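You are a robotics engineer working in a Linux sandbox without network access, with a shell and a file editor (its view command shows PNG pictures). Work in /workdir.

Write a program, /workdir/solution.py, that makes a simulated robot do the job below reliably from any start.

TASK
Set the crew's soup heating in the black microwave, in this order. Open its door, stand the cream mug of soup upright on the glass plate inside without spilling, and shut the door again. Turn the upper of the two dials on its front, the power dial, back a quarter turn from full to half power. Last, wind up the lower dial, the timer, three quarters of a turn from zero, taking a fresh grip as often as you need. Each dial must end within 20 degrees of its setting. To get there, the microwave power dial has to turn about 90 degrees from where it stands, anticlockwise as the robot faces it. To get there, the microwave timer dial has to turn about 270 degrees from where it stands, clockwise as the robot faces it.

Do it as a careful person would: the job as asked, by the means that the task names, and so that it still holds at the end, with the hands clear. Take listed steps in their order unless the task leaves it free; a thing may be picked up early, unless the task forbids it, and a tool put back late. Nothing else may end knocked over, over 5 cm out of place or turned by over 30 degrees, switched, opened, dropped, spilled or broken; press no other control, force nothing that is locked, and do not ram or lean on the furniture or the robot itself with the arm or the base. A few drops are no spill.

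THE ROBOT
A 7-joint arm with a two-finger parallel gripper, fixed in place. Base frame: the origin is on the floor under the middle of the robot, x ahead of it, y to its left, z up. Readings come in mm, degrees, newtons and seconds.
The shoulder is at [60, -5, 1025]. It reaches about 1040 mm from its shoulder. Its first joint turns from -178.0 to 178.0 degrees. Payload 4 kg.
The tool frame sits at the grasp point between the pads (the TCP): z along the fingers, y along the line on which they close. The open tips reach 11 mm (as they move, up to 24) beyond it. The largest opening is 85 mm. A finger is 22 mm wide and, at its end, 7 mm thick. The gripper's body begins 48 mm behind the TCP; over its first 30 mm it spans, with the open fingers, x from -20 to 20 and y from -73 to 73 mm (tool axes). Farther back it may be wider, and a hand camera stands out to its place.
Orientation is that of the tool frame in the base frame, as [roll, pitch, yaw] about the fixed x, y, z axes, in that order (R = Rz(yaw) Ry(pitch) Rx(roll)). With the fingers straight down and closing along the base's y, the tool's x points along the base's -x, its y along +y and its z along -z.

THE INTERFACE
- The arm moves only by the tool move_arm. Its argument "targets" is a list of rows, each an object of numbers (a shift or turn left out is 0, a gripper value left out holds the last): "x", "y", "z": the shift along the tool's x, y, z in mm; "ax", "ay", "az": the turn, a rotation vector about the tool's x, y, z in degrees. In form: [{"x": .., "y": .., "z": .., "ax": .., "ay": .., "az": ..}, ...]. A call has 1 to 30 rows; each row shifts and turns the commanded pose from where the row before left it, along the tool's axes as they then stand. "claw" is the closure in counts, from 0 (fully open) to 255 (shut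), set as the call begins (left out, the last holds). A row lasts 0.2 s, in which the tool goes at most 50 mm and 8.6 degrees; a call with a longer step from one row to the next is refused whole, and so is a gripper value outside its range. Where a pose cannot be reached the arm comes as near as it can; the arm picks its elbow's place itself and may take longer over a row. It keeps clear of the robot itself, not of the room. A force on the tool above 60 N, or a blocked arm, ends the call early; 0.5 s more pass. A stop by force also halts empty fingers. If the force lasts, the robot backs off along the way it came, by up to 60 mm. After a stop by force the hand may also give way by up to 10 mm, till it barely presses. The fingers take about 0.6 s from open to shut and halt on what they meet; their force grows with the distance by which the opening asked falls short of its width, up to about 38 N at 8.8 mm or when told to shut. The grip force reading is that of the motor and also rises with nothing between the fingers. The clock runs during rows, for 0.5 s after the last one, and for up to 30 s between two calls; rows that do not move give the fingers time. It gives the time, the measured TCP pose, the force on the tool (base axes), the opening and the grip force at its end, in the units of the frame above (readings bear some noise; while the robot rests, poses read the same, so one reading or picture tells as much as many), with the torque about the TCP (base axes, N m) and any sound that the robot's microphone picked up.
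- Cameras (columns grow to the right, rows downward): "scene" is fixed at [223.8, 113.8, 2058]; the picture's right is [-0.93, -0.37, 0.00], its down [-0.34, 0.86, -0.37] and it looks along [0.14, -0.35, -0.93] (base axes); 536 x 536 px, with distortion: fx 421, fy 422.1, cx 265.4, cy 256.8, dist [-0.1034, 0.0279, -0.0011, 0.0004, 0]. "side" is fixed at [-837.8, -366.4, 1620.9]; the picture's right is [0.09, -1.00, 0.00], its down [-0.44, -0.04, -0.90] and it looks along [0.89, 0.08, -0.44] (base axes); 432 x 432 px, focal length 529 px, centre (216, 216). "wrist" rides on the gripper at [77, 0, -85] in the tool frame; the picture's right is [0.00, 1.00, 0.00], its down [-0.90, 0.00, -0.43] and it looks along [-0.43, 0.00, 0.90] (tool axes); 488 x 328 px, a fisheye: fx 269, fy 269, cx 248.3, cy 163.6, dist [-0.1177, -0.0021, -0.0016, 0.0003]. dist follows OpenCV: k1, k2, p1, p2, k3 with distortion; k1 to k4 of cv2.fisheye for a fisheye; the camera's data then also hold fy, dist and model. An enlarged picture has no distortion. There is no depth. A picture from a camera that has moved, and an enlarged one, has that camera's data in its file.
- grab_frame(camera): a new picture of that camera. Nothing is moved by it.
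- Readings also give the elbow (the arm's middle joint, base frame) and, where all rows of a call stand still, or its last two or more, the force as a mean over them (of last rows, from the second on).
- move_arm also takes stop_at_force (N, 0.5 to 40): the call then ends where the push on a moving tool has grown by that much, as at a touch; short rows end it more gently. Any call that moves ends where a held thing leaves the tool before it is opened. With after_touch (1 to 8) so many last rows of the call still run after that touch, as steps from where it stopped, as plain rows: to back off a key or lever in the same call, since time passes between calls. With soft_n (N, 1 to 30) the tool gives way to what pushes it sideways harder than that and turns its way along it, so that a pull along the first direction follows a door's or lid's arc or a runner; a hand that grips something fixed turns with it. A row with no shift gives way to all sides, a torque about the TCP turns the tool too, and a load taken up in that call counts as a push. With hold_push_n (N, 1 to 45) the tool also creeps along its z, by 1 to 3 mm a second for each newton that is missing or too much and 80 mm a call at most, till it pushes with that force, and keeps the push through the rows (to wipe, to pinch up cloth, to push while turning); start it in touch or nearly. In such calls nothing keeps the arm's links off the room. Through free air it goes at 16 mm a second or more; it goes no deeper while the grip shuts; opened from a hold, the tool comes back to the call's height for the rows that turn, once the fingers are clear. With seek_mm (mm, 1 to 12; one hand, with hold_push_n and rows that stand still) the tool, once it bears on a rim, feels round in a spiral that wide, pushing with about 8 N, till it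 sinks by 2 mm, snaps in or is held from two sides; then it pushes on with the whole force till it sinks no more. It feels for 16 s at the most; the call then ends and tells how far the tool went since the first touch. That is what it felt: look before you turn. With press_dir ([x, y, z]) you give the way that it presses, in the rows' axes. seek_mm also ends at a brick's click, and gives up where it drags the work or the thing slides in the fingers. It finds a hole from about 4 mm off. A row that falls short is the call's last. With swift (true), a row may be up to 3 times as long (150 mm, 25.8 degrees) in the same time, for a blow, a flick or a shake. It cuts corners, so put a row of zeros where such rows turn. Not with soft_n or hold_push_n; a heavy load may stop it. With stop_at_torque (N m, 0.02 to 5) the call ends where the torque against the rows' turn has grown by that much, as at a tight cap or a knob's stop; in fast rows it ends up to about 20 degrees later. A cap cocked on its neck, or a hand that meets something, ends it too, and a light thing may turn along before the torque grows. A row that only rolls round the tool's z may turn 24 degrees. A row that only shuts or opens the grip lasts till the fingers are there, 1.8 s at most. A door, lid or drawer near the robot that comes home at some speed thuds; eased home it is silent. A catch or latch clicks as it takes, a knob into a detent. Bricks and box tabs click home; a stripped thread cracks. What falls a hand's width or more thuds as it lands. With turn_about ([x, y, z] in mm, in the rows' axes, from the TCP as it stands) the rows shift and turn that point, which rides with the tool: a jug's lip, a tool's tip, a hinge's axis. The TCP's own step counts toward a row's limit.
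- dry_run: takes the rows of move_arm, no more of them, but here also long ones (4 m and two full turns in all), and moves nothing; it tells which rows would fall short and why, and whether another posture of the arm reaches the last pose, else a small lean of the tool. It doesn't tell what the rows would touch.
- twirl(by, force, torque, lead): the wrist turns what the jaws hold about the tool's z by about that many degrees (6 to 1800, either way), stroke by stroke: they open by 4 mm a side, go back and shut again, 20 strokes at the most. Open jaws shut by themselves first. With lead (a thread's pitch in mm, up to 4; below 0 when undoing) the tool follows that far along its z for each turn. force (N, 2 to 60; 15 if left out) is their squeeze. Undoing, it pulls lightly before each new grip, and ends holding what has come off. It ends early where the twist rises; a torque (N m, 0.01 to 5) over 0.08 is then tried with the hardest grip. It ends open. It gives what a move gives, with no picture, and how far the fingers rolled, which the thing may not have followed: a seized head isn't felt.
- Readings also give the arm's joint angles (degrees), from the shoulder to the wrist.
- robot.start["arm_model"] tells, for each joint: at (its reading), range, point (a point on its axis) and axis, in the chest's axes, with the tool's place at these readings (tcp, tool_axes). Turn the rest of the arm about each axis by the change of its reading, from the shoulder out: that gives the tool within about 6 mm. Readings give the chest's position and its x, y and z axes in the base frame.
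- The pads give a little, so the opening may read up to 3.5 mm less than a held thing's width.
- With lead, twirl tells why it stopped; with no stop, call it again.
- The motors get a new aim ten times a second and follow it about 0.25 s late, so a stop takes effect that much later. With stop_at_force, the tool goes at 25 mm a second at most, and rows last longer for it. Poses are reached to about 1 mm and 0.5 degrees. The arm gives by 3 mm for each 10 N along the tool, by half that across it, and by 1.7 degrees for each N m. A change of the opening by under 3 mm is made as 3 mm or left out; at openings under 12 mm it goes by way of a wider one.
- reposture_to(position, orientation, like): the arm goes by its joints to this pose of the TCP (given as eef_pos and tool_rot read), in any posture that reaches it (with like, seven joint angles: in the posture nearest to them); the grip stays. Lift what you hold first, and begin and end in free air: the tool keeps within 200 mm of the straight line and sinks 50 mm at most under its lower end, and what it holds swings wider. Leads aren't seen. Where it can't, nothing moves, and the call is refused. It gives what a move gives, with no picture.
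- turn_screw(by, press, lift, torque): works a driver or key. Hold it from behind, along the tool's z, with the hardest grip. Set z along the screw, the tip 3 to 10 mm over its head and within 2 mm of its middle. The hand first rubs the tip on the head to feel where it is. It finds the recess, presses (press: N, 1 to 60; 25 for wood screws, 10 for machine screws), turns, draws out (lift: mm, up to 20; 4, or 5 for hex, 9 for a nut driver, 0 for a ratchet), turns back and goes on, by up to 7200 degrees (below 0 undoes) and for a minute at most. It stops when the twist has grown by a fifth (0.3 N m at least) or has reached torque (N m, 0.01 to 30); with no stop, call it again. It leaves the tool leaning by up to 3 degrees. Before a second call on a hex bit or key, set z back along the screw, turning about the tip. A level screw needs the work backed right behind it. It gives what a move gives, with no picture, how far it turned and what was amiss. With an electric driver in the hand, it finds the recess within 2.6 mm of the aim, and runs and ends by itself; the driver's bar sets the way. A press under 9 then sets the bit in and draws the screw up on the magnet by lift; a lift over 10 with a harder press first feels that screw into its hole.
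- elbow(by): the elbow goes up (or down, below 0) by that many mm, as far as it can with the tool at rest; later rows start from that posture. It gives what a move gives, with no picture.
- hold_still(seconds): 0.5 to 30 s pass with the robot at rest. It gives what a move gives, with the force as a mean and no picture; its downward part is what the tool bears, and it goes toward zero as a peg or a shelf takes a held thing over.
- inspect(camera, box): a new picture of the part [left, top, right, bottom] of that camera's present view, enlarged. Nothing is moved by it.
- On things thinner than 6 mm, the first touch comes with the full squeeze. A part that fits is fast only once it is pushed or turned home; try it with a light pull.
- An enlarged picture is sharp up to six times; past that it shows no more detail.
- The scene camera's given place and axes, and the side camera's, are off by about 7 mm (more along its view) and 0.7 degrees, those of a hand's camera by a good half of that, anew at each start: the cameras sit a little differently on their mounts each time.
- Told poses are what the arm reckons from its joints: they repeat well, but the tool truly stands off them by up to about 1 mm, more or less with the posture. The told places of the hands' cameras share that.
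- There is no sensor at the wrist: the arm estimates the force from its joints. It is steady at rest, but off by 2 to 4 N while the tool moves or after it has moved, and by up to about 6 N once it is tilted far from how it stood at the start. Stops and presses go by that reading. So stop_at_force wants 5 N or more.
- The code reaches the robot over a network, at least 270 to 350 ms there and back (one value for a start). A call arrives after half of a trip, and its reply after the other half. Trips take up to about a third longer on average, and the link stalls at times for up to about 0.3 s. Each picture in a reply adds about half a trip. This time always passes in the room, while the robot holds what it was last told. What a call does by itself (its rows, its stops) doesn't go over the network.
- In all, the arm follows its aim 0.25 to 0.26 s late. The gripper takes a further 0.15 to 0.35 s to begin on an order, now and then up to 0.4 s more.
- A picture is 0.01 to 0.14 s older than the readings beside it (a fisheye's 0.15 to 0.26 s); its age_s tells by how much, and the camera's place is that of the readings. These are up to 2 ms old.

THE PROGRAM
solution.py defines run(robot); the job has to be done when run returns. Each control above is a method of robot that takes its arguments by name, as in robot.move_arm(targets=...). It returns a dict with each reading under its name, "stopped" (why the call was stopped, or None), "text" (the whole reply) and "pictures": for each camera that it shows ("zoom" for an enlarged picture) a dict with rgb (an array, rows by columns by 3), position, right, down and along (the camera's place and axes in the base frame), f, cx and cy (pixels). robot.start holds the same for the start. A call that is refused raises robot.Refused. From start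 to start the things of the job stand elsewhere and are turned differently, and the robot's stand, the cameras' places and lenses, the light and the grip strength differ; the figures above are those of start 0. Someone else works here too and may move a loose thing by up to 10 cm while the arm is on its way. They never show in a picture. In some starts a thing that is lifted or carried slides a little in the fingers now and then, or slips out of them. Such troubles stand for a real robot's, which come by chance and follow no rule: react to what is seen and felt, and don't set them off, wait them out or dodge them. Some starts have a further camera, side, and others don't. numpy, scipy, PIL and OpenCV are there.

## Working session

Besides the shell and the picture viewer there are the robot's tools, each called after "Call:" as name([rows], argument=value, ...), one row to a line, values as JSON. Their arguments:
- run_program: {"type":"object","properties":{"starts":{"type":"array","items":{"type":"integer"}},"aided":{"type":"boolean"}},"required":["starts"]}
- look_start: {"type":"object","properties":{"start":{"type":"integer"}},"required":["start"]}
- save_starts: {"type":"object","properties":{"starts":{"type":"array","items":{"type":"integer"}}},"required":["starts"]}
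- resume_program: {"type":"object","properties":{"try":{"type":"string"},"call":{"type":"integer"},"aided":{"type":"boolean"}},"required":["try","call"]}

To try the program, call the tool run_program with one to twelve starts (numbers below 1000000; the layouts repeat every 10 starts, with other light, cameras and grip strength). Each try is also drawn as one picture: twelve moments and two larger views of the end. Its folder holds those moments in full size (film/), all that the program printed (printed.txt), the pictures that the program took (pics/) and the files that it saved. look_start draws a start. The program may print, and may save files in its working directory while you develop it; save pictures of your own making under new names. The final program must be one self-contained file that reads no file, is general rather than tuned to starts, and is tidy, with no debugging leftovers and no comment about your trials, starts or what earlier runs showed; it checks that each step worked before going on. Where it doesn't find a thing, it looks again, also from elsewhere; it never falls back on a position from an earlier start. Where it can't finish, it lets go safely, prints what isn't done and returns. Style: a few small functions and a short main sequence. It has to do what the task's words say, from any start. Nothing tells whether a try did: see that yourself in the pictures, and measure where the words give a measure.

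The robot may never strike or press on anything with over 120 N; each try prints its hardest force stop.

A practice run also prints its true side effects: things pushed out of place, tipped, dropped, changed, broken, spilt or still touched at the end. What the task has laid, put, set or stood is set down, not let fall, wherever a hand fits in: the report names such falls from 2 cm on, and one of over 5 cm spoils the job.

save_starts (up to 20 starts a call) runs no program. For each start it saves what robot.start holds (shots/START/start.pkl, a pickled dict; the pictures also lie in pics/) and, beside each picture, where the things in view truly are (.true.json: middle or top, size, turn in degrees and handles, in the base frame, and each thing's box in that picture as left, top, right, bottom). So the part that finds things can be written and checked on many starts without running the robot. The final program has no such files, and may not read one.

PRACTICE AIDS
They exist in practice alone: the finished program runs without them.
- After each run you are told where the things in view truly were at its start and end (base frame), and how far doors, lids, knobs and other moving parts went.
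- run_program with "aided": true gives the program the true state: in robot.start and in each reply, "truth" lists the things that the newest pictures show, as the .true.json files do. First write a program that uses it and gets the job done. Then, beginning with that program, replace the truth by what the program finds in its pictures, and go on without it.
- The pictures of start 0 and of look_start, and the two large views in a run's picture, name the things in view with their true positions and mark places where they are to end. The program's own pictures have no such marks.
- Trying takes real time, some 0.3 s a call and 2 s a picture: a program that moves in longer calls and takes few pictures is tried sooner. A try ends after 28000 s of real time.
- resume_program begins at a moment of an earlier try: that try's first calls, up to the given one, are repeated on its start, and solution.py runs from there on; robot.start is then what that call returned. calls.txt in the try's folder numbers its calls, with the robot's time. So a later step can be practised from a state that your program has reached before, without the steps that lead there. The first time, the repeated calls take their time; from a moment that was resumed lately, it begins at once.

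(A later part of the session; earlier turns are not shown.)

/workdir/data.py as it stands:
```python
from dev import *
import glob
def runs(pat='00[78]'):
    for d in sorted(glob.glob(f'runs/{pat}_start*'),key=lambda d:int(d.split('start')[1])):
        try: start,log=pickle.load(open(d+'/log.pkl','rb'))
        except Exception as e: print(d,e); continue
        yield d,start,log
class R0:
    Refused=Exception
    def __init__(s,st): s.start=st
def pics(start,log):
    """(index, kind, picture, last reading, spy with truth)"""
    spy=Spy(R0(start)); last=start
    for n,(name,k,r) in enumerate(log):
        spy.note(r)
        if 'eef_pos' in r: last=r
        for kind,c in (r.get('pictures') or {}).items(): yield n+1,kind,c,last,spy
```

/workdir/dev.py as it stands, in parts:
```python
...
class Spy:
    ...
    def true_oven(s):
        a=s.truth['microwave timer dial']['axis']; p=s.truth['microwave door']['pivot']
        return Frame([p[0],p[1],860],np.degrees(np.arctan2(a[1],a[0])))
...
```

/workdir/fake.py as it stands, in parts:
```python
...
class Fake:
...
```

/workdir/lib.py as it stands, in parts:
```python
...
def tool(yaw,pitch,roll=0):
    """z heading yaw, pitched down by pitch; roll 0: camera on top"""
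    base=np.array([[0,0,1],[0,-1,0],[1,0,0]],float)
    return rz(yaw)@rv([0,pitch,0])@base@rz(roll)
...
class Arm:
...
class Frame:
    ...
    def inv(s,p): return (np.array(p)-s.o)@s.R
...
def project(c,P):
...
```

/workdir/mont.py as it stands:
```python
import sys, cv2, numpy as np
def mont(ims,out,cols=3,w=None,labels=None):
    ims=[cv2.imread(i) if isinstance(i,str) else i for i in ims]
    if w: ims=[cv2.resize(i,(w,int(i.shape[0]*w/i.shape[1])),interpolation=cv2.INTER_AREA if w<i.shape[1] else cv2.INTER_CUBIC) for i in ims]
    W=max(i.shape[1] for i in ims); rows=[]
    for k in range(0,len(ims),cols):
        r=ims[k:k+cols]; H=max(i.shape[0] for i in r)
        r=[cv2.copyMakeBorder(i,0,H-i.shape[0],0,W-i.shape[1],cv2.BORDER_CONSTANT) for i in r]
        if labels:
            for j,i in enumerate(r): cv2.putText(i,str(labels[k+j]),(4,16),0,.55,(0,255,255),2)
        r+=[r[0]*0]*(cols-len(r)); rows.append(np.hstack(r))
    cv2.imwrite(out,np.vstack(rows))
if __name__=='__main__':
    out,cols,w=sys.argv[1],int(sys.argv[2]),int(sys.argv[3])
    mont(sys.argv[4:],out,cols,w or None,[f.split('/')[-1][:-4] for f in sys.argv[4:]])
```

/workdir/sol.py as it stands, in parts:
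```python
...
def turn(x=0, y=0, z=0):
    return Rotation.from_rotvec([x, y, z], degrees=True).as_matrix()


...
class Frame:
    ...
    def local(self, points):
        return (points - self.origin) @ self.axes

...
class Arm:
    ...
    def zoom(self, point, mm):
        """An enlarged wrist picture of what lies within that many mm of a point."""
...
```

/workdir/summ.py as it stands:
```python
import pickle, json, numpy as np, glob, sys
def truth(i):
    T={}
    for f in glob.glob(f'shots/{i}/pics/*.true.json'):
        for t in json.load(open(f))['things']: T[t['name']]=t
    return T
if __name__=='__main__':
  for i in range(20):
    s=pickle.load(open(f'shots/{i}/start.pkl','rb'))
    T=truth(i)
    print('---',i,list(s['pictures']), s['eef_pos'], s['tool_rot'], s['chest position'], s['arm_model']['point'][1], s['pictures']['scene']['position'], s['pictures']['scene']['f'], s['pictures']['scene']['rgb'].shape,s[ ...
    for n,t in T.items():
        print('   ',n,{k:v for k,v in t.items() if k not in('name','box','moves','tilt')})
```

View /workdir/runs/009_start20/film.png

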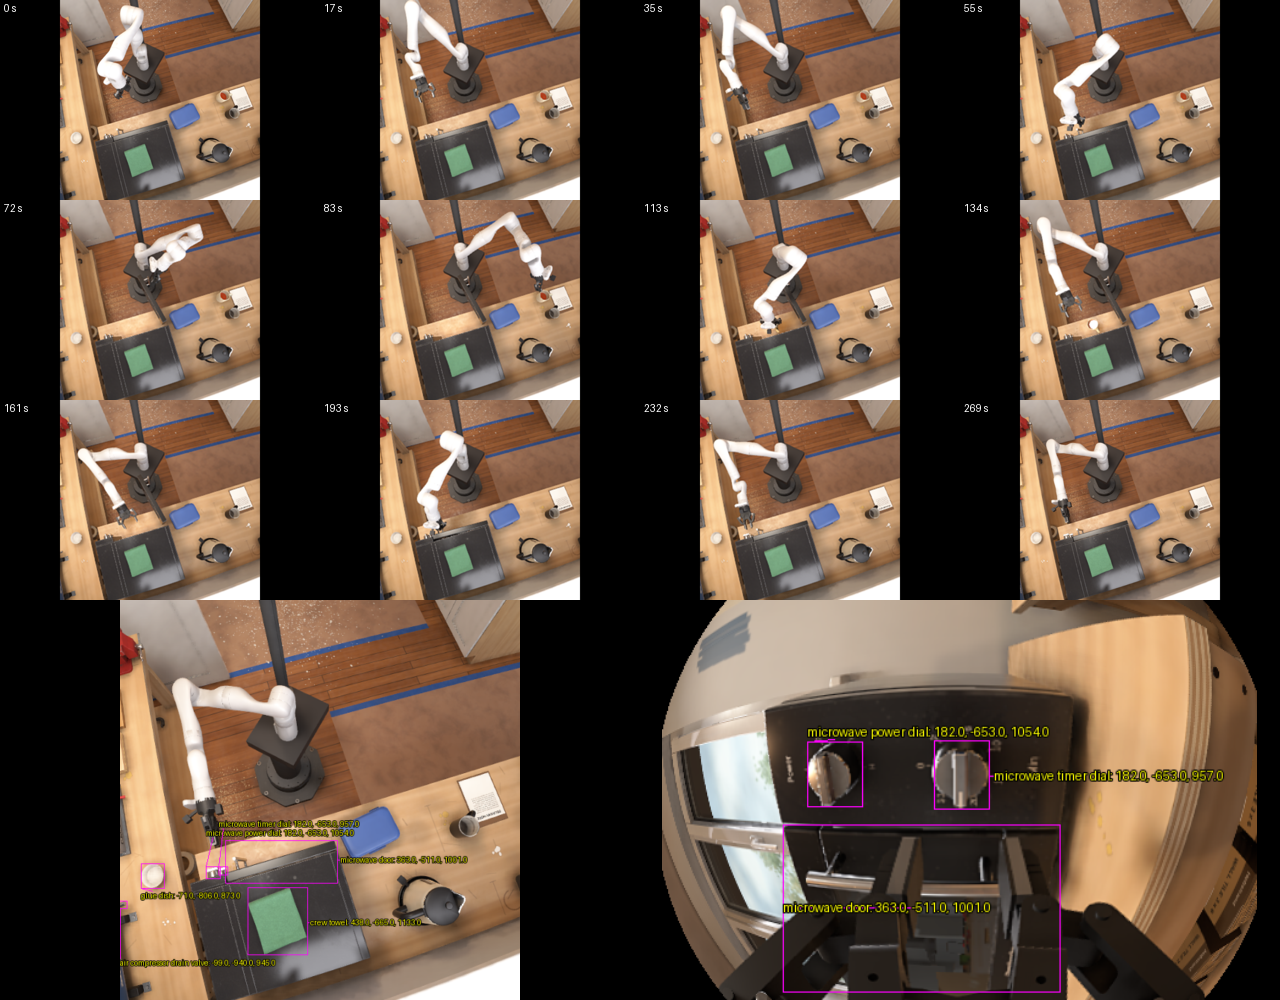

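```bash
cd /workdir && python3 mont.py v/lk.png 5 360 $(for s in 20 22; do ls runs/009_start$s/pics/*zoom.png | head -5; done) $(ls runs/009_start22/pics/*scene.png | sed -n 3p) $(ls runs/009_start22/pics/*zoom.png | sed -n 6p) $(ls runs/009_start22/pics/*wrist.png | sed -n 8p) $(ls runs/009_start20/pics/*zoom.png | tail -6 | head -1)  $(ls runs/009_start22/pics/*zoom.png | tail -6 | head -1)
cat > t29.py <<'E'
from data import *
for d,start,log in runs():
    out=[];t=0
    for name,k,r in log:
        t=r.get('t',t)
        for x in r.get('truth',[]):
            if x['name']=='microwave turntable' and x['now']>0.5 and (not out or t>out[-1][0]+3): out.append((round(t),x['now']))
    print(d,out)
from summ import truth
from fake import Fake
seen={}
for i in range(10):
    spy=Spy(Fake(i)); o=spy.true_oven()
    for n,t in spy.truth.items():
        if 'centre' in t and not n.startswith('microwave'): seen.setdefault(n,[]).append((*o.local(np.array(t['centre'])),t.get('foot_top_z',[0,0])[1]-860))
for n,v in seen.items(): print(n,len(v),np.min(v,0),np.max(v,0))
E
python3 t29.py
```

```text
runs/007_start0 [(204, 61.1), (208, 203.3), (218, 538.6), (222, 668.6), (225, 757.0), (228, 869.5), (235, 1070.8), (241, 1286.0)]
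runs/008_start1 [(204, 79.2), (208, 180.5), (214, 390.0), (219, 550.4), (224, 730.9), (228, 840.5), (232, 972.8)]
runs/007_start2 [(245, 60.7), (250, 210.5), (255, 404.9), (260, 541.5), (263, 666.3), (267, 783.4), (273, 980.1), (282, 1277.4)]
runs/008_start3 [(203, 82.8), (206, 183.1), (212, 392.7), (216, 498.6), (223, 726.0), (226, 839.8), (230, 964.2)]
runs/008_start4 []
runs/008_start5 [(234, 79.2), (238, 204.6), (244, 420.1), (248, 533.0), (255, 766.3), (259, 892.7), (265, 1100.9)]
runs/008_start6 [(232, 79.9), (235, 179.2), (241, 387.1), (245, 496.6), (252, 722.7), (261, 1026.0)]
runs/008_start7 [(212, 79.2), (215, 181.5), (222, 398.0), (225, 510.2), (232, 744.5), (236, 860.6), (240, 987.0)]
runs/008_start8 [(210, 78.9), (219, 384.8), (224, 552.1), (229, 730.3), (233, 841.2), (239, 1038.5)]
runs/008_start9 [(245, 79.5), (254, 391.4), (258, 501.9), (265, 736.2), (272, 981.8)]
crew mug 10 [-64.3 358.5  47.   95. ] [244.  557.9  47.   95. ]
lunch box lid 4 [  -1.4  152.7   67.  -860. ] [  -1.  153.   67. -860.]
lunch box 1 [ -3.5 152.   21.   43. ] [ -3.5 152.   21.   43. ]
crew towel 4 [ 176.1 -228.4  273.  -860. ] [ 176.1 -228.4  273.  -860. ]
```

View /workdir/v/lk.png

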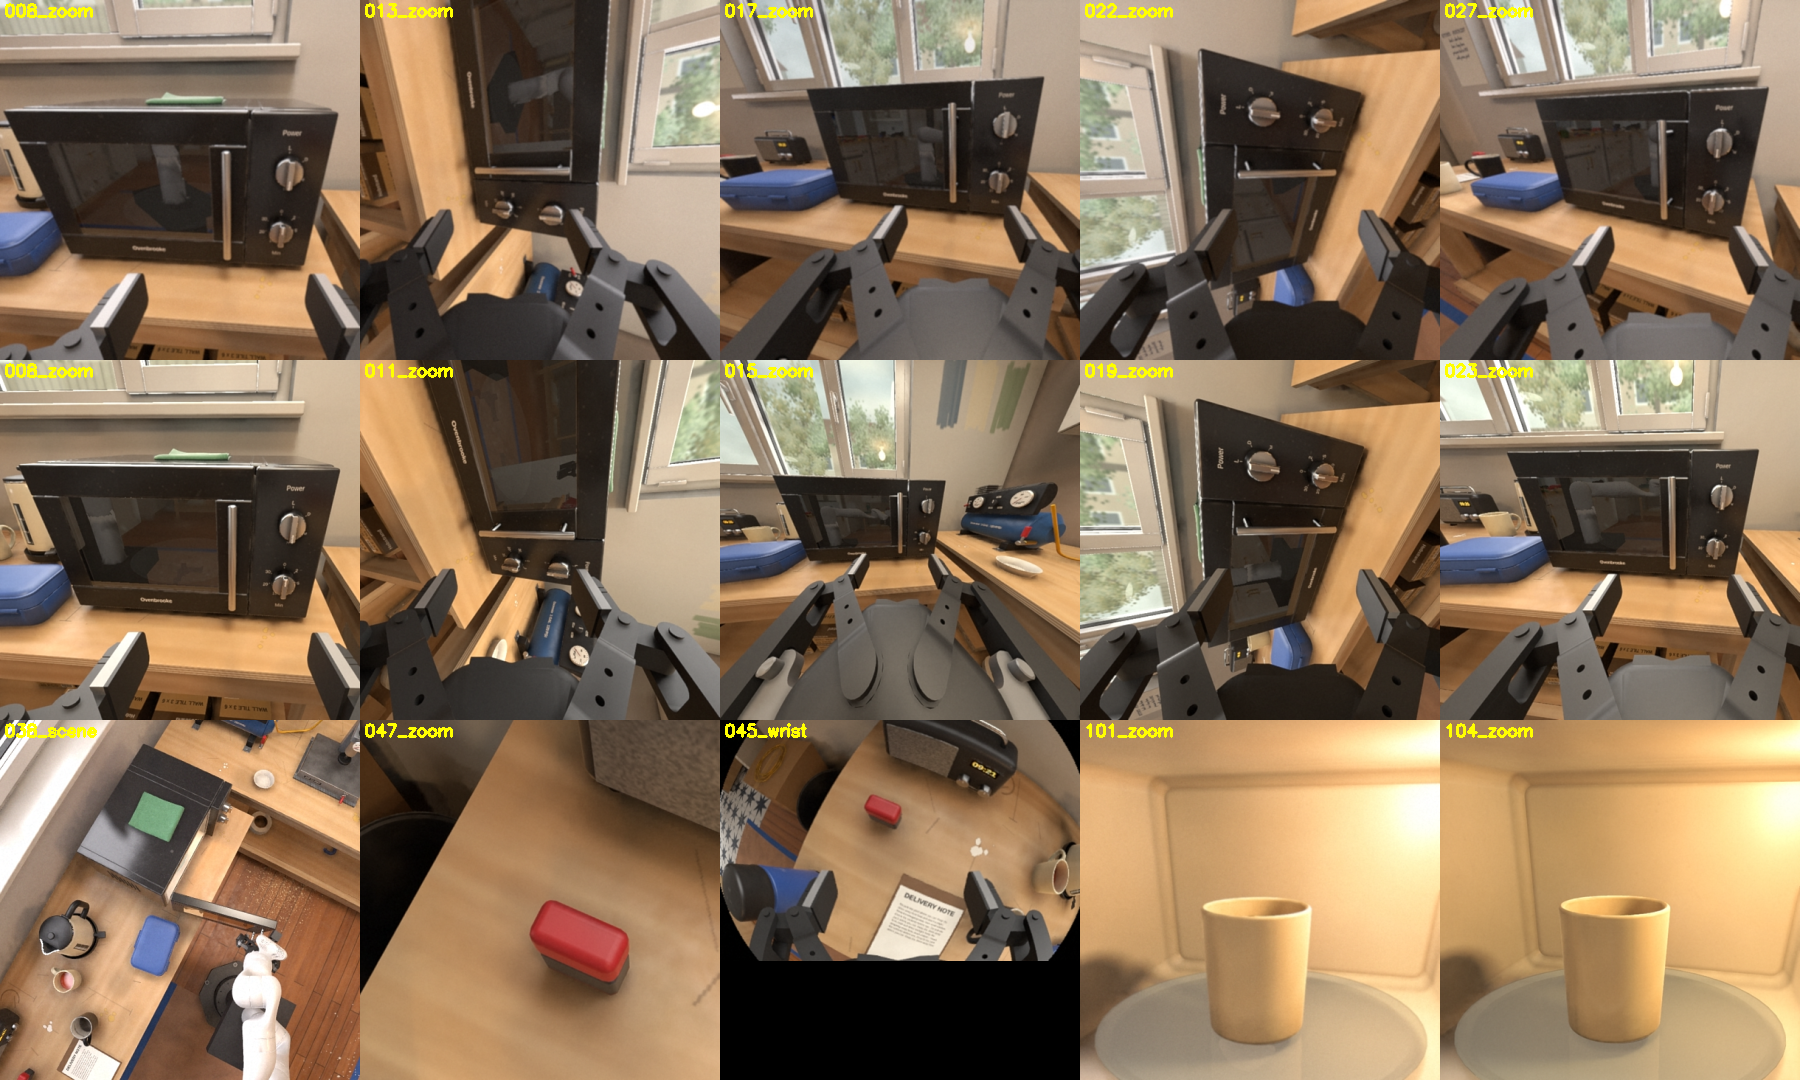

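```bash
cd /workdir && cat > t30.py <<'E'
from fake import *
f=Fake(0); W=f.start['pictures']['wrist']; p0,R0=Arm(f).pose; oven=Frame()
def cam(target,h,p,r,d):
    s=oven.tool(h,p,r); ax=s@turn(y=20); return np.array(target)-d*s[:,2]-ax@[77,0,-85],ax
def uv(pose,P): return np.array(project(W,p0+R0@(pose[1].T@(np.array(P)-pose[0])))[:2])
def cov(views,show=True):
    J=[]
    for v in views:
        pose=cam(*v); eye=pose[0]+pose[1]@[77,0,-85]; l=[]
        for k,(w,_) in enumerate(WORDS):
            w=np.array(w); u=uv(pose,w); ray=(w-eye)/np.linalg.norm(w-eye)
            ok=u[1]>15 and (u[1]<190 or 195<u[0]<300 and u[1]<280) and not (k==1 and -ray[2]/ray[0]>0.85)
            l.append('%s%s'%(u.round().astype(int),'' if ok else 'X'))
            if ok:
                def m(x): return np.cross(Frame(x[:3],x[3]).at(w)-eye-pose[1]@x[4:7],pose[1]@turn(*x[7:])@pose[1].T@ray)/.6
                J.append(np.array([m(e*1e-3)/1e-3 for e in np.eye(10)]).T)
        if show: print('   ',v,*l,'tcp',pose[0])
    J=np.vstack(J+[np.diag(1/np.array([25,25,5,2,3,3,4,.35,.35,.35]))]); C=np.linalg.inv(J.T@J)
    A=np.array([[1,0,0,np.radians(401)],[0,1,0,0],[0,0,1,0],[1,0,0,0]])
    print('dial xyz, hinge x',np.sqrt(np.diag(A@C[:4,:4]@A.T)).round(2).tolist(),'mount',np.sqrt(np.diag(C))[4:].round(2).tolist())
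cov([((0,-228,135),10,45,0,400),((0,-385,140),0,20,0,260),((0,-385,140),-25,30,-90,280),((0,-385,140),25,40,90,280)])
cov([((0,-320,115),*v) for v in((5,28,0,380),(-25,25,-90,320),(-5,15,0,290),(25,28,90,320),(20,20,0,320))])
def T(r,s=55): return (0,-295+s*np.sin(np.radians(r)).round(2),135-s*np.cos(np.radians(r)).round(2))
cov([(T(v[2]),*v) for v in((5,28,0,400),(-10,25,-90,380),(-25,12,0,330),(30,25,90,350))])
cov([(T(v[2]),*v) for v in((5,28,0,400),(10,25,-90,380),(-30,15,0,350),(30,25,90,350))])
cov([(T(v[2]),*v) for v in((-25,28,0,400),(20,25,-90,360),(30,15,0,350),(-20,25,90,370))])
cov([(T(v[2]),*v) for v in((5,30,0,400),(25,20,-90,350),(-30,15,0,340),(25,25,90,350),(0,55,0,350))])
E
python3 t30.py; cat > t31.py <<'E'
from lib import loadpic
import glob, numpy as np, cv2
for f in ['runs/009_start22/pics/036_scene.png','runs/009_start22/pics/047_zoom.png','runs/009_start22/pics/045_wrist.png']+glob.glob('shots/[0-9]/pics/*scene.png')+sorted(glob.glob('runs/008_start7/pics/*zoom.png'))[4:11]:
    rgb=cv2.GaussianBlur(cv2.imread(f)[...,::-1].astype(np.float32),(0,0),.8); r=(rgb[...,0]-rgb[...,1])/(rgb[...,0]+rgb[...,1]+20)
    n,l,st,c=cv2.connectedComponentsWithStats((r>.35).astype(np.uint8))
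    print(f[-28:],[(int(st[k,4]),np.median(rgb[l==k],0).astype(int).tolist()) for k in np.argsort(-st[:,4])[1:4] if st[k,4]>25])
E
python3 t31.py
```

```text
    ((0, -228, 135), 10, 45, 0, 400) [381  98] [344 188]X [216 173] tcp [-234.7 -269.4  312.1]
    ((0, -385, 140), 0, 20, 0, 260) [266  33] [262 220] [ 92 213]X tcp [-159.3 -385.   151.9]
    ((0, -385, 140), -25, 30, -90, 280) [348 155] [184 150]X [140 -12]X tcp [-154.7 -360.6  226.9]
    ((0, -385, 140), 25, 40, 90, 280) [157 122] [310 127]X [260 255] tcp [-139.  -402.   251.7]
dial xyz, hinge x [1.18, 0.39, 0.57, 1.69] mount [0.93, 0.84, 1.28, 0.17, 0.18, 0.13]
    ((0, -320, 115), 5, 28, 0, 380) [313  53] [300 182] [160 177] tcp [-261.1 -342.8  205.3]
    ((0, -320, 115), -25, 25, -90, 320) [355 200]X [213 189] [169  31] tcp [-193.9 -277.3  205.4]
    ((0, -320, 115), -5, 15, 0, 290) [321  28] [314 195]X [129 204]X tcp [-188.  -303.6  120.8]
    ((0, -320, 115), 25, 28, 90, 320) [146  64] [312  81]X [273 223] tcp [-189.4 -360.5  215.4]
    ((0, -320, 115), 20, 20, 0, 320) [322  34] [310 202]X [158 175] tcp [-202.7 -393.8  147.4]
dial xyz, hinge x [0.9, 0.32, 0.36, 1.46] mount [0.94, 1.13, 1.14, 0.19, 0.15, 0.08]
    ((0, np.float64(-295.0), np.float64(80.0)), 5, 28, 0, 400) [328  35] [316 163] [173 159] tcp [-278.7 -319.4  179.7]
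    ((0, np.float64(-350.0), np.float64(135.0)), -10, 25, -90, 380) [324 177] [198 169] [185  31] tcp [-251.9 -349.5  250.7]
    ((0, np.float64(-295.0), np.float64(80.0)), -25, 12, 0, 330) [316  23] [314 158] [149 186] tcp [-206.5 -198.7   84.2]
    ((0, np.float64(-240.0), np.float64(135.0)), 30, 25, 90, 350) [185   4]X [337  37]X [294 176] tcp [-213. -313.  238.]
dial xyz, hinge x [0.85, 0.38, 0.36, 1.44] mount [1.35, 1.34, 0.9, 0.18, 0.18, 0.11]
    ((0, np.float64(-295.0), np.float64(80.0)), 5, 28, 0, 400) [328  35] [316 163] [173 159] tcp [-278.7 -319.4  179.7]
    ((0, np.float64(-350.0), np.float64(135.0)), 10, 25, -90, 380) [322 178] [192 171] [206  41] tcp [-236.9 -435.7  250.7]
    ((0, np.float64(-295.0), np.float64(80.0)), -30, 15, 0, 350) [310  26] [307 153] [157 188] tcp [-213.6 -171.7  101.3]
    ((0, np.float64(-240.0), np.float64(135.0)), 30, 25, 90, 350) [185   4]X [337  37]X [294 176] tcp [-213. -313.  238.]
dial xyz, hinge x [0.74, 0.33, 0.39, 1.34] mount [1.32, 1.34, 0.85, 0.18, 0.17, 0.11]
    ((0, np.float64(-295.0), np.float64(80.0)), -25, 28, 0, 400) [312  31] [304 146] [170 182] tcp [-253.5 -176.8  179.7]
    ((0, np.float64(-350.0), np.float64(135.0)), 20, 25, -90, 360) [326 180] [186 171] [213  46] tcp [-201.3 -469.3  242.3]
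    ((0, np.float64(-295.0), np.float64(80.0)), 30, 15, 0, 350) [330  14]X [325 181] [181 155] tcp [-213.6 -418.3  101.3]
    ((0, np.float64(-240.0), np.float64(135.0)), -20, 25, 90, 370) [170  43] [282  55] [314 183] tcp [-209.9 -117.6  246.5]
dial xyz, hinge x [0.68, 0.28, 0.37, 1.21] mount [1.23, 1.32, 0.76, 0.18, 0.16, 0.11]
    ((0, np.float64(-295.0), np.float64(80.0)), 5, 30, 0, 400) [330  36] [315 163] [173 158] tcp [-275.  -319.1  189.4]
    ((0, np.float64(-350.0), np.float64(135.0)), 25, 20, -90, 350) [330 179] [180 172] [211  49] tcp [-189.3 -486.   218.4]
    ((0, np.float64(-295.0), np.float64(80.0)), -30, 15, 0, 340) [311  24] [309 154] [154 190] tcp [-205.3 -176.5   98.7]
    ((0, np.float64(-240.0), np.float64(135.0)), 25, 25, 90, 350) [183   4]X [331  35] [296 178] tcp [-218.5 -294.1  238. ]
    ((0, np.float64(-295.0), np.float64(80.0)), 0, 55, 0, 350) [361  43] [321 154]X [164 155] tcp [-175.3 -295.   254.9]
dial xyz, hinge x [0.58, 0.29, 0.34, 1.07] mount [0.97, 1.05, 0.7, 0.14, 0.14, 0.1][ WARN:0@0.346] global loadsave.cpp:275 findDecoder imread_('runs/009_start22/pics/036_scene.png'): can't open/read file: check file path/integrity
Traceback (most recent call last):
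  File "/workdir/t31.py", line 4, in <module>
    rgb=cv2.GaussianBlur(cv2.imread(f)[...,::-1].astype(np.float32),(0,0),.8); r=(rgb[...,0]-rgb[...,1])/(rgb[...,0]+rgb[...,1]+20)
                         ~~~~~~~~~~~~~^^^^^^^^^^
TypeError: 'NoneType' object is not subscriptable
```

```bash
cd /workdir && cat sol.py | sed -n 1,420p
```

```text
"""Set a mug of soup heating in the microwave.

Lengths are in mm and angles in degrees. A pose is (place, axes) in the base frame. Most places are given in the
oven's frame: its origin is on the bench under the door's hinge, x points into the oven, y to the left and z up.
"""
from itertools import product

import cv2
import numpy as np
from scipy.ndimage import map_coordinates
from scipy.optimize import least_squares
from scipy.spatial.transform import Rotation, Slerp

BENCH = 860
WIDTH, DEPTH, TOP = 455, 360, 270
BAR = (-38, -317, 190)
POWER, TIMER = (-401, 194), (-401, 97)
RIDGE_FACE = -32
PLATE = (180, -180, 52)
WORDS = [((0, -401, 242.6), 23), ((0, -401, 41.8), 13), ((1, -169, 36.3), 47)]  # middle and width of each
MUG_RADIUS, MUG_HEIGHT, SOUP_RADIUS, SOUP_DEPTH = 39, 95, 33, 52
APRON = (-55, -230, 0)  # where the mug waits in front of the oven for a grip from the side
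DOOR_OPEN = 78
UP = np.array([0.0, 0.0, 1.0])
CHANCE = np.random.default_rng(0)


class Trouble(Exception):
    """A step did not work."""


# ---------------------------------------------------------------- geometry

def turn(x=0, y=0, z=0):
    return Rotation.from_rotvec([x, y, z], degrees=True).as_matrix()


def euler(axes):
    yaw = direction(axes[:, 0])
    rest = turn(z=-yaw) @ axes
    return [direction([rest[1, 1], -rest[1, 2]]), direction([rest[0, 0], -rest[2, 0]]), yaw]


def direction(vector):
    return float(np.degrees(np.arctan2(vector[1], vector[0])))


def wrap(angle):
    return (angle + 180) % 360 - 180


def grid(*ranges):
    return np.array(list(product(*ranges)), float)


def circles(radii, count):
    angles = np.linspace(0, 2 * np.pi, count, endpoint=False)
    return np.concatenate([radius * np.c_[np.cos(angles), np.sin(angles), 0 * angles] for radius in radii])


class Frame:
    """An upright frame, given by its origin and heading."""

    def __init__(self, origin=(0, 0, 0), yaw=0):
        self.origin, self.yaw, self.axes = np.array(origin, float), yaw, turn(z=yaw)

    def at(self, points):
        return self.origin + np.asarray(points) @ self.axes.T

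    def local(self, points):
        return (points - self.origin) @ self.axes

    def turned(self, angle):
        return Frame(self.origin, self.yaw + angle)

    def tool(self, heading, pitch, roll=0):
        """Tool axes: fingers along the heading and pitched down; with no roll the camera is on top."""
        return turn(z=self.yaw + heading) @ turn(y=pitch) @ [[0, 0, 1], [0, -1, 0], [1, 0, 0]] @ turn(z=roll)


def shifted(pose, back=0, up=0):
    return pose[0] - back * pose[1][:, 2] + up * UP, pose[1]


def between(poses, mm, degrees, ease=False):
    """Poses along straight lines through the given ones, in steps of at most that size."""
    places, spins = np.array([p for p, _ in poses]), Rotation.from_matrix([R for _, R in poses])
    steps = np.maximum(np.linalg.norm(np.diff(places, axis=0), axis=1) / mm,
                       np.degrees((spins[:-1].inv() * spins[1:]).magnitude()) / degrees)
    marks = np.r_[0, np.cumsum(steps + 1e-6)]
    pace = np.r_[0.3, 0.7, np.ones(max(int(marks[-1]) - 1, 0)), 0.7, 0.3] if ease else np.ones(int(marks[-1]) + 1)
    times = np.minimum(np.cumsum(pace) / pace.sum(), 1) * marks[-1]
    return list(zip(np.transpose([np.interp(times, marks, column) for column in places.T]),
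                    Slerp(marks, spins)(times).as_matrix()))


def gap(boxes, points):
    """Each point's distance from the nearest box, a box being (frame, low corner, high corner)."""
    least = np.inf
    for frame, low, high in boxes:
        out = np.abs(frame.local(points) - np.add(low, high) / 2) - np.subtract(high, low) / 2
        least = np.minimum(least, np.linalg.norm(np.maximum(out, 0), axis=-1) + np.minimum(out.max(-1), 0))
    return least


def furniture(oven, door):
    """The bench, the oven's walls, the room's wall, the side bench, and the door unless it is in the hand (None)."""
    boxes = [(oven, (-118, -500, -900), (500, 1500, 0)),
             (oven, (0, -WIDTH, 0), (DEPTH, -335, TOP)),
             (oven, (30, -335, 0), (DEPTH, 0, 50)),
             (oven, (30, -335, 242), (DEPTH, 0, TOP + 15)),
             (oven, (30, -28, 0), (DEPTH, 0, TOP)),
             (oven, (330, -2000, 0), (900, 2000, 1500)),
             (oven, (-2000, -1500, -900), (500, -570, 60))]
    return boxes if door is None else boxes + [(oven.turned(-door), (-45, -345, 0), (30, 0, TOP))]


def clutter(oven):
    """The space that loose things on the benches may take up."""
    return [(oven, (-118, 40, 0), (130, 1500, 110)), (oven, (130, 40, 0), (500, 1500, 250)),
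            (oven, (-2000, -1500, 0), (500, -720, 500))]


# ---------------------------------------------------------------- the arm

class Chain:
    """The arm's kinematics, for many postures at a time."""
    STAND = [(Frame(), (-80, 137, 0), (-30, 187, 1600)), (Frame(), (-150, 30, 1550), (60, 260, 1700)),
             (Frame(), (-120, -130, 0), (170, 210, 745))]
    EASY = np.array([150, 110, 125, 150, 125, 115, 150])
    LINK_RADII = np.array([58, 55, 58, 70, 58, 52, 52, 60, 48, 46])
    HAND = np.array([(0, 0, -160, 46), (0, 0, -110, 40), (0, 48, -58, 26), (0, -48, -58, 26), (0, 44, 0, 14),
                     (0, -44, 0, 14), (77, 0, -90, 22), (50, 25, -165, 30), (50, -25, -165, 30)], float)

    def __init__(self, start):
        model, chest = start["arm_model"], np.array(start["chest axes"])
        points = np.array(model["point"] + [model["tcp"]]) @ chest + start["chest position"]
        self.foot, self.shoulder, self.links = points[0], points[1], np.diff(points, axis=0)
        self.axes = np.array(model["axis"]) @ chest
        self.axes /= np.linalg.norm(self.axes, axis=1, keepdims=True)
        self.cross = np.cross(np.eye(3), self.axes[:, None])
        self.tool = (np.array(model["tool_axes"]) @ chest).T
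        self.zero, (self.low, self.high) = np.array(model["at"]), np.array(model["range"]).T

    def forward(self, q):
        """The tool's place and axes, and each joint's place and axis."""
        angle = np.radians(q - self.zero)[..., None, None]
        spins = np.eye(3) + np.sin(angle) * self.cross + (1 - np.cos(angle)) * (self.cross @ self.cross)
        p, R = np.broadcast_to(self.foot, q.shape[:-1] + (3,)), np.broadcast_to(np.eye(3), q.shape[:-1] + (3, 3))
        joints, axes = [], []
        for i in range(7):
            joints.append(p)
            axes.append(R @ self.axes[i])
            R = R @ spins[..., i, :, :]
            p = p + R @ self.links[i]
        return p, R @ self.tool, np.stack(joints, -2), np.stack(axes, -2)

    def solve(self, q, pose, rounds):
        """Bring postures to a pose by least joint motion; also tells which of them got there."""
        for _ in range(rounds):
            p, R, joints, axes = self.forward(q)
            miss = np.hstack([(pose[0] - p) / 300, Rotation.from_matrix(pose[1] @ R.swapaxes(1, 2)).as_rotvec()])
            J = np.concatenate([np.cross(axes, p[:, None] - joints) / 300, axes], 2)
            step = np.degrees(J @ np.linalg.solve(J.swapaxes(1, 2) @ J + 1e-4 * np.eye(6), miss[..., None]))[..., 0]
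            q = np.clip(q + step / np.maximum(1, np.abs(step).max(1, keepdims=True) / 25), self.low, self.high)
        return q, np.abs(miss).max(1) < 3e-3

    def postures(self, pose, near):
        """Postures for a pose in which the arm is not wrung."""
        seeds = np.vstack([near, CHANCE.uniform(-self.EASY, self.EASY, (300, 7))])
        seeds[:, 3] = 80
        q, there = self.solve(seeds, pose, 25)
        return q[there & (np.abs(q) < self.EASY).all(1)]

    def room(self, q, boxes, hand_bonus=0):
        """Balls that fill the arm, and how far each stays from the boxes, the stand and the arm's own column."""
        p, R, joints, _ = self.forward(q)
        shoulder, elbow, wrist, tcp = joints[..., 1:2, :], joints[..., 3:4, :], joints[..., 5:6, :], p[..., None, :]
        parts = np.array([[0.25], [0.5], [0.75], [1]])
        upper = shoulder + (elbow - shoulder) * parts
        balls = np.concatenate([upper, elbow + (wrist - elbow) * parts, wrist + (tcp - wrist) * parts[:2] * 0.7,
                                tcp + self.HAND[:, :3] @ R.swapaxes(-1, -2)], -2)
        room = np.minimum(gap(boxes, balls), gap(self.STAND, balls) + 25)
        column = np.concatenate([upper[..., :3, :], shoulder - (parts * 330 - 80) * UP], -2)
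        own = np.linalg.norm(balls[..., 10:, None, :] - column[..., None, :, :], axis=-1).min(-1) - 55
        room[..., 10:] = np.minimum(room[..., 10:] + hand_bonus, own)
        return balls, room - np.r_[self.LINK_RADII, self.HAND[:, 3]]

    def rate(self, q, way, boxes):
        """The margin with which each posture can follow a list of poses."""
        track, margin = [q], np.full(len(q), np.inf)
        for pose in between(way + way[-1:], 25, 6):
            q, there = self.solve(q, pose, 3)
            margin = np.minimum(np.where(there, margin, -1000), 3 * (30 - np.abs(q - track[-1]).max(1)))
            track.append(q)
        track = np.array(track)
        play = np.minimum(track - self.low, self.high - track).min((0, 2))
        return np.minimum.reduce([margin, 3 * play, self.room(track, boxes, 27)[1].min((0, 2))])

    def choose(self, ways, near, boxes):
        """The number of the first roomy way, else of the roomiest, and the best postures to begin it in."""
        best = (0, None, None)
        for number, way in enumerate(ways):
            q = self.postures(way[0], near)
            margin = self.rate(q, way, boxes) if len(q) else np.zeros(1)
            if margin.max() > best[0]:
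                best = (margin.max(), number, q[margin >= min(50, 0.8 * margin.max())])
            if best[0] >= 35:
                break
        if best[1] is None:
            raise Trouble("the place is out of the arm's reach")
        return best[1:]

    def route(self, start, goals, boxes):
        """Three joint-space legs to one of the goals, bred to be short and roomy, and the room they still lack."""
        knots = np.linspace(start, goals[np.argsort(np.linalg.norm(goals - start, axis=1))[:60]], 4)
        blend = np.maximum(1 - np.abs(np.arange(37)[:, None] / 12 - np.arange(4)), 0)
        for generation in range(25):
            track = np.tensordot(blend, knots, 1)
            balls, room = self.room(track, boxes)
            run = np.cumsum(np.linalg.norm(np.diff(balls, axis=0, prepend=balls[:1]), axis=-1), 0)
            wanted = np.minimum(50, np.minimum(room[0] + run / 5, room[-1] + (run[-1] - run) / 5))
            lack = np.maximum((wanted - room).max(2) - 8, 0)
            length = np.linalg.norm(np.diff(track, axis=0), axis=2).sum(0) + run[-1, :, 14] / 3
            order = np.argsort(length + 10 * lack.max(0) + 3 * lack.sum(0))
            if generation == 24 or generation % 6 == 0 and not lack[:, order[0]].any():
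                return track[:, order[0]], lack[:, order[0]].max()
            knots = knots[:, order[np.arange(200) % min(len(order), 20)]]
            noise = CHANCE.normal(0, 1, (2, 200, 7)) + CHANCE.normal(0, 1, (200, 7))
            noise *= (np.arange(200) // 20 * 3.5)[:, None]
            knots[1:3] = np.clip(knots[1:3] + noise, self.low + 12, self.high - 12)


class Arm:
    """The robot, moved by absolute poses, with its cameras."""

    def __init__(self, robot):
        self.robot, self.reading, self.chain = robot, robot.start, Chain(robot.start)
        self.mount = np.zeros(6)  # shift and turn by which the wrist camera sits off its told place
        self.clicks, self.trail = 0, []

    @property
    def pose(self):
        return (np.array(self.reading["eef_pos"], float),
                Rotation.from_euler("xyz", self.reading["tool_rot"], degrees=True).as_matrix())

    @property
    def posture(self):
        return np.array(self.reading["joint angles"], float)

    def holds(self, width):
        return abs(self.reading["opening"] - width) < 5

    def do(self, control, **arguments):
        self.reading = getattr(self.robot, control)(**arguments)
        self.clicks += "click" in self.reading["text"]
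        if "passed its limit" in (self.reading["stopped"] or ""):
            raise Trouble("the hand ran into something")
        return self.reading

    def grip(self, opening):
        self.do("move_arm", targets=[{}], claw=(85 - opening) * 3)

    def trace(self, poses, **guard):
        """Go through the poses, one a row. Tells whether the tool went all the way."""
        rows = []
        for (p, R), (next_p, next_R) in zip([self.pose] + poses, poses):
            step = np.r_[(next_p - p) @ R, Rotation.from_matrix(R.T @ next_R).as_rotvec(degrees=True)]
            rows.append(dict(zip(("x", "y", "z", "ax", "ay", "az"), step.round(3).tolist())))
        for first in range(0, len(rows), 30):
            reply = self.do("move_arm", targets=rows[first:first + 30], **guard)
            if reply["stopped"] or "out of reach" in reply["text"]:
                return False
        return True

    def move(self, *poses, mm=45):
        self.trail = [self.pose] + between([self.pose, *poses], mm, 8, ease=True)
        if not self.trace(self.trail[1:]):
            raise Trouble("the arm was stopped on its way")

    def retrace(self):
        """Go back to where the last move began."""
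        passed = np.argmin([np.linalg.norm(p - self.pose[0]) for p, _ in self.trail])
        self.move(*self.trail[passed::-1])

    def feel(self, pose, force=8, mm=5):
        """Creep toward a pose; tells whether something was met on the way."""
        return not self.trace(between([self.pose, pose], mm, 3), stop_at_force=force)

    def prepare(self, ways, boxes, loose):
        """Go round everything to the beginning of one of the ways, ready to follow it. Returns its number."""
        for _ in range(4):
            number, goals = self.chain.choose(ways, self.posture, boxes)
            track, lack = self.chain.route(self.posture, goals, boxes + loose)
            try:
                if lack < 20:
                    self.swing(track, ways[number][0])
                    if self.chain.rate(self.posture[None], ways[number], boxes)[0] > 0:
                        return number
            except self.robot.Refused:
                continue
        raise Trouble("the arm finds no clear way")

    def swing(self, track, end):
        """Follow a joint-space route in stretches short enough to be nearly straight."""
        def straight(part):
            return (np.abs(part[-1] - part[0])[:6].max() <= 50
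                    and np.abs(np.linspace(part[0], part[-1], len(part)) - part).max() <= 2)

        places, axes, _, _ = self.chain.forward(track)
        places[-1], axes[-1] = end
        k = 0
        while k < len(track) - 1:
            k = max([k + 1] + [j for j in range(k + 2, len(track)) if straight(track[k:j + 1])])
            self.do("reposture_to", position=places[k].tolist(), orientation=euler(axes[k]), like=track[k].tolist())

    def picture(self, camera="wrist"):
        view = self.robot.grab_frame(camera=camera)["pictures"][camera]
        return remounted(view, self.pose[1], self.mount) if camera == "wrist" else view

    def zoom(self, point, mm):
        """An enlarged wrist picture of what lies within that many mm of a point."""
        wide = self.picture()
        rows, columns = wide["rgb"].shape[:2]
        half = int(np.clip(wide["f"] * mm / np.linalg.norm(point - wide["position"]), 45, rows / 2 - 1))
        u, v = np.clip(project(wide, point)[:2], half, [columns - half, rows - half]).astype(int).tolist()
        view = self.robot.inspect(camera="wrist", box=[u - half, v - half, u + half, v + half])["pictures"]["zoom"]
        return remounted(view, self.pose[1], self.mount)


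def look_at(arm, oven, door, target, heading, pitch, roll, distance):
    """Bring the wrist camera to about that view of the target, which then shows just clear of the fingers."""
    poses = []
    for down, left in product((0, -10, 10, -20), (0, -15, 15, -30, 30)):
        sight = oven.tool(heading + left, pitch + down, roll)
        axes = sight @ turn(y=20)
        poses.append([(target - distance * sight[:, 2] - axes @ [77, 0, -85], axes)])
    arm.prepare(poses, furniture(oven, door) + clutter(oven), [])


# ---------------------------------------------------------------- pictures

def remounted(view, tool, mount):
    """A wrist view whose camera is shifted and turned, in the tool's axes, by the error of its mount."""
    spin = tool @ turn(*mount[3:]) @ tool.T
    return dict(view, position=view["position"] + tool @ mount[:3],
                **{axis: spin @ view[axis] for axis in ("right", "down", "along")})


def project(view, points):
    """Pixel columns and rows of points, and whether they are in the picture."""
    x, y, z = ((points - view["position"]) @ view[axis] for axis in ("right", "down", "along"))
    radius = np.hypot(x, y) + 1e-9
    k = np.zeros(2) if view.get("dist") is None else view["dist"]
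    bent = np.arctan2(radius, z) if view.get("model") == "fisheye" else radius / np.maximum(z, 1)
    scale = bent * (1 + bent ** 2 * (k[0] + bent ** 2 * k[1])) / radius
    u, v = view["cx"] + view["f"] * x * scale, view["cy"] + view.get("fy", view["f"]) * y * scale
    rows, columns = view["rgb"].shape[:2]
    return u, v, (z > 0.5 * radius) & (u > 0) & (u < columns - 1) & (v > 0) & (v < rows - 1)


def sample(view, layer, points):
    """The values of a picture-sized array where the points show; NaN for those out of view."""
    u, v, inside = project(view, points)
    return np.where(inside, map_coordinates(layer, [v, u], order=1), np.nan)


def smooth(view, pixels):
    """The blurred red, green and blue of a picture."""
    return cv2.GaussianBlur(view["rgb"].astype(np.float32), (0, 0), pixels).transpose(2, 0, 1)


def climb(score, guesses, spread, rounds=10):
    """Breed guesses toward the highest score; returns the best one and its score."""
    for k in range(rounds):
        scores = np.concatenate([score(guesses[i:i + 2000]) for i in range(0, len(guesses), 2000)])
        best = guesses[np.argsort(-scores)[:15]]
        noise = CHANCE.normal(0, 0.7 ** k, (300, len(spread))) * spread
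        guesses = np.vstack([best, best[np.arange(300) % len(best)] + noise])
    return best[0], scores.max()


# ---------------------------------------------------------------- finding the oven

def fit_top(view, shoulder):
    """The oven, facing the robot, whose top best fits a grey patch among warmer things; and how well, up to 1."""
    red, _, blue = smooth(view, 1)
    warmth = (red - blue) / (red + blue + 60)
    sides = np.repeat([(1, 0, 0), (-1, 0, 0), (0, 1, 0), (0, -1, 0)], 12, 0)
    edge = np.where(sides == 0, np.tile(np.linspace(-0.9, 0.9, 12), 4)[:, None], sides) * [DEPTH / 2, WIDTH / 2, 0]

    def score(poses, band):
        spins = Rotation.from_euler("z", -poses[:, 3:], degrees=True).as_matrix()
        core, inner, outer = (sample(view, warmth, poses[:, None, :3] + (points + [DEPTH / 2, -WIDTH / 2, TOP]) @ spins)
                              for points in (0.6 * edge, edge - band * sides, edge + band * sides))
        colour = np.clip(np.abs([core, inner]) - 0.1, 0, 0.1).sum(0)
        return np.nansum(np.clip(outer - inner, -0.1, 0.1) - colour, 1) / 4.8

    poses = grid(range(-1000, 1000, 35), range(-1000, 1000, 35), [BENCH], range(-180, 180, 7))
    x, y, _ = Rotation.from_euler("z", -poses[:, 3:], degrees=True).apply(shoulder - poses[:, :3]).T
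    pose, _ = climb(lambda p: score(p, 25), poses[(x < -370) & (np.hypot(x, y + WIDTH / 2) < 850)], [20, 20, 0, 4], 5)
    pose, fit = climb(lambda p: score(p, 8), pose[None], [12, 12, 0, 2.5])
    return Frame(pose[:3], pose[3]), fit


def spot_oven(arm):
    """The oven's rough place. If no camera shows it, the arm moves aside and they look again."""
    (place, axes), shoulder = arm.pose, arm.chain.shoulder
    for aside in (0, -30, 30):
        if aside:
            arm.move(shifted(arm.pose, 0, 60), (shoulder + turn(z=aside) @ (place - shoulder) + 120 * UP, turn(z=aside) @ axes))
        for camera in sorted(arm.robot.start["pictures"]):
            oven, fit = fit_top(arm.picture(camera), shoulder)
            if fit > 0.45:
                return oven
    raise Trouble("the microwave is not to be seen")


def find_words(view, oven):
    """The white words that show on the oven's front, as (place on the oven, place where the picture has it)."""
```

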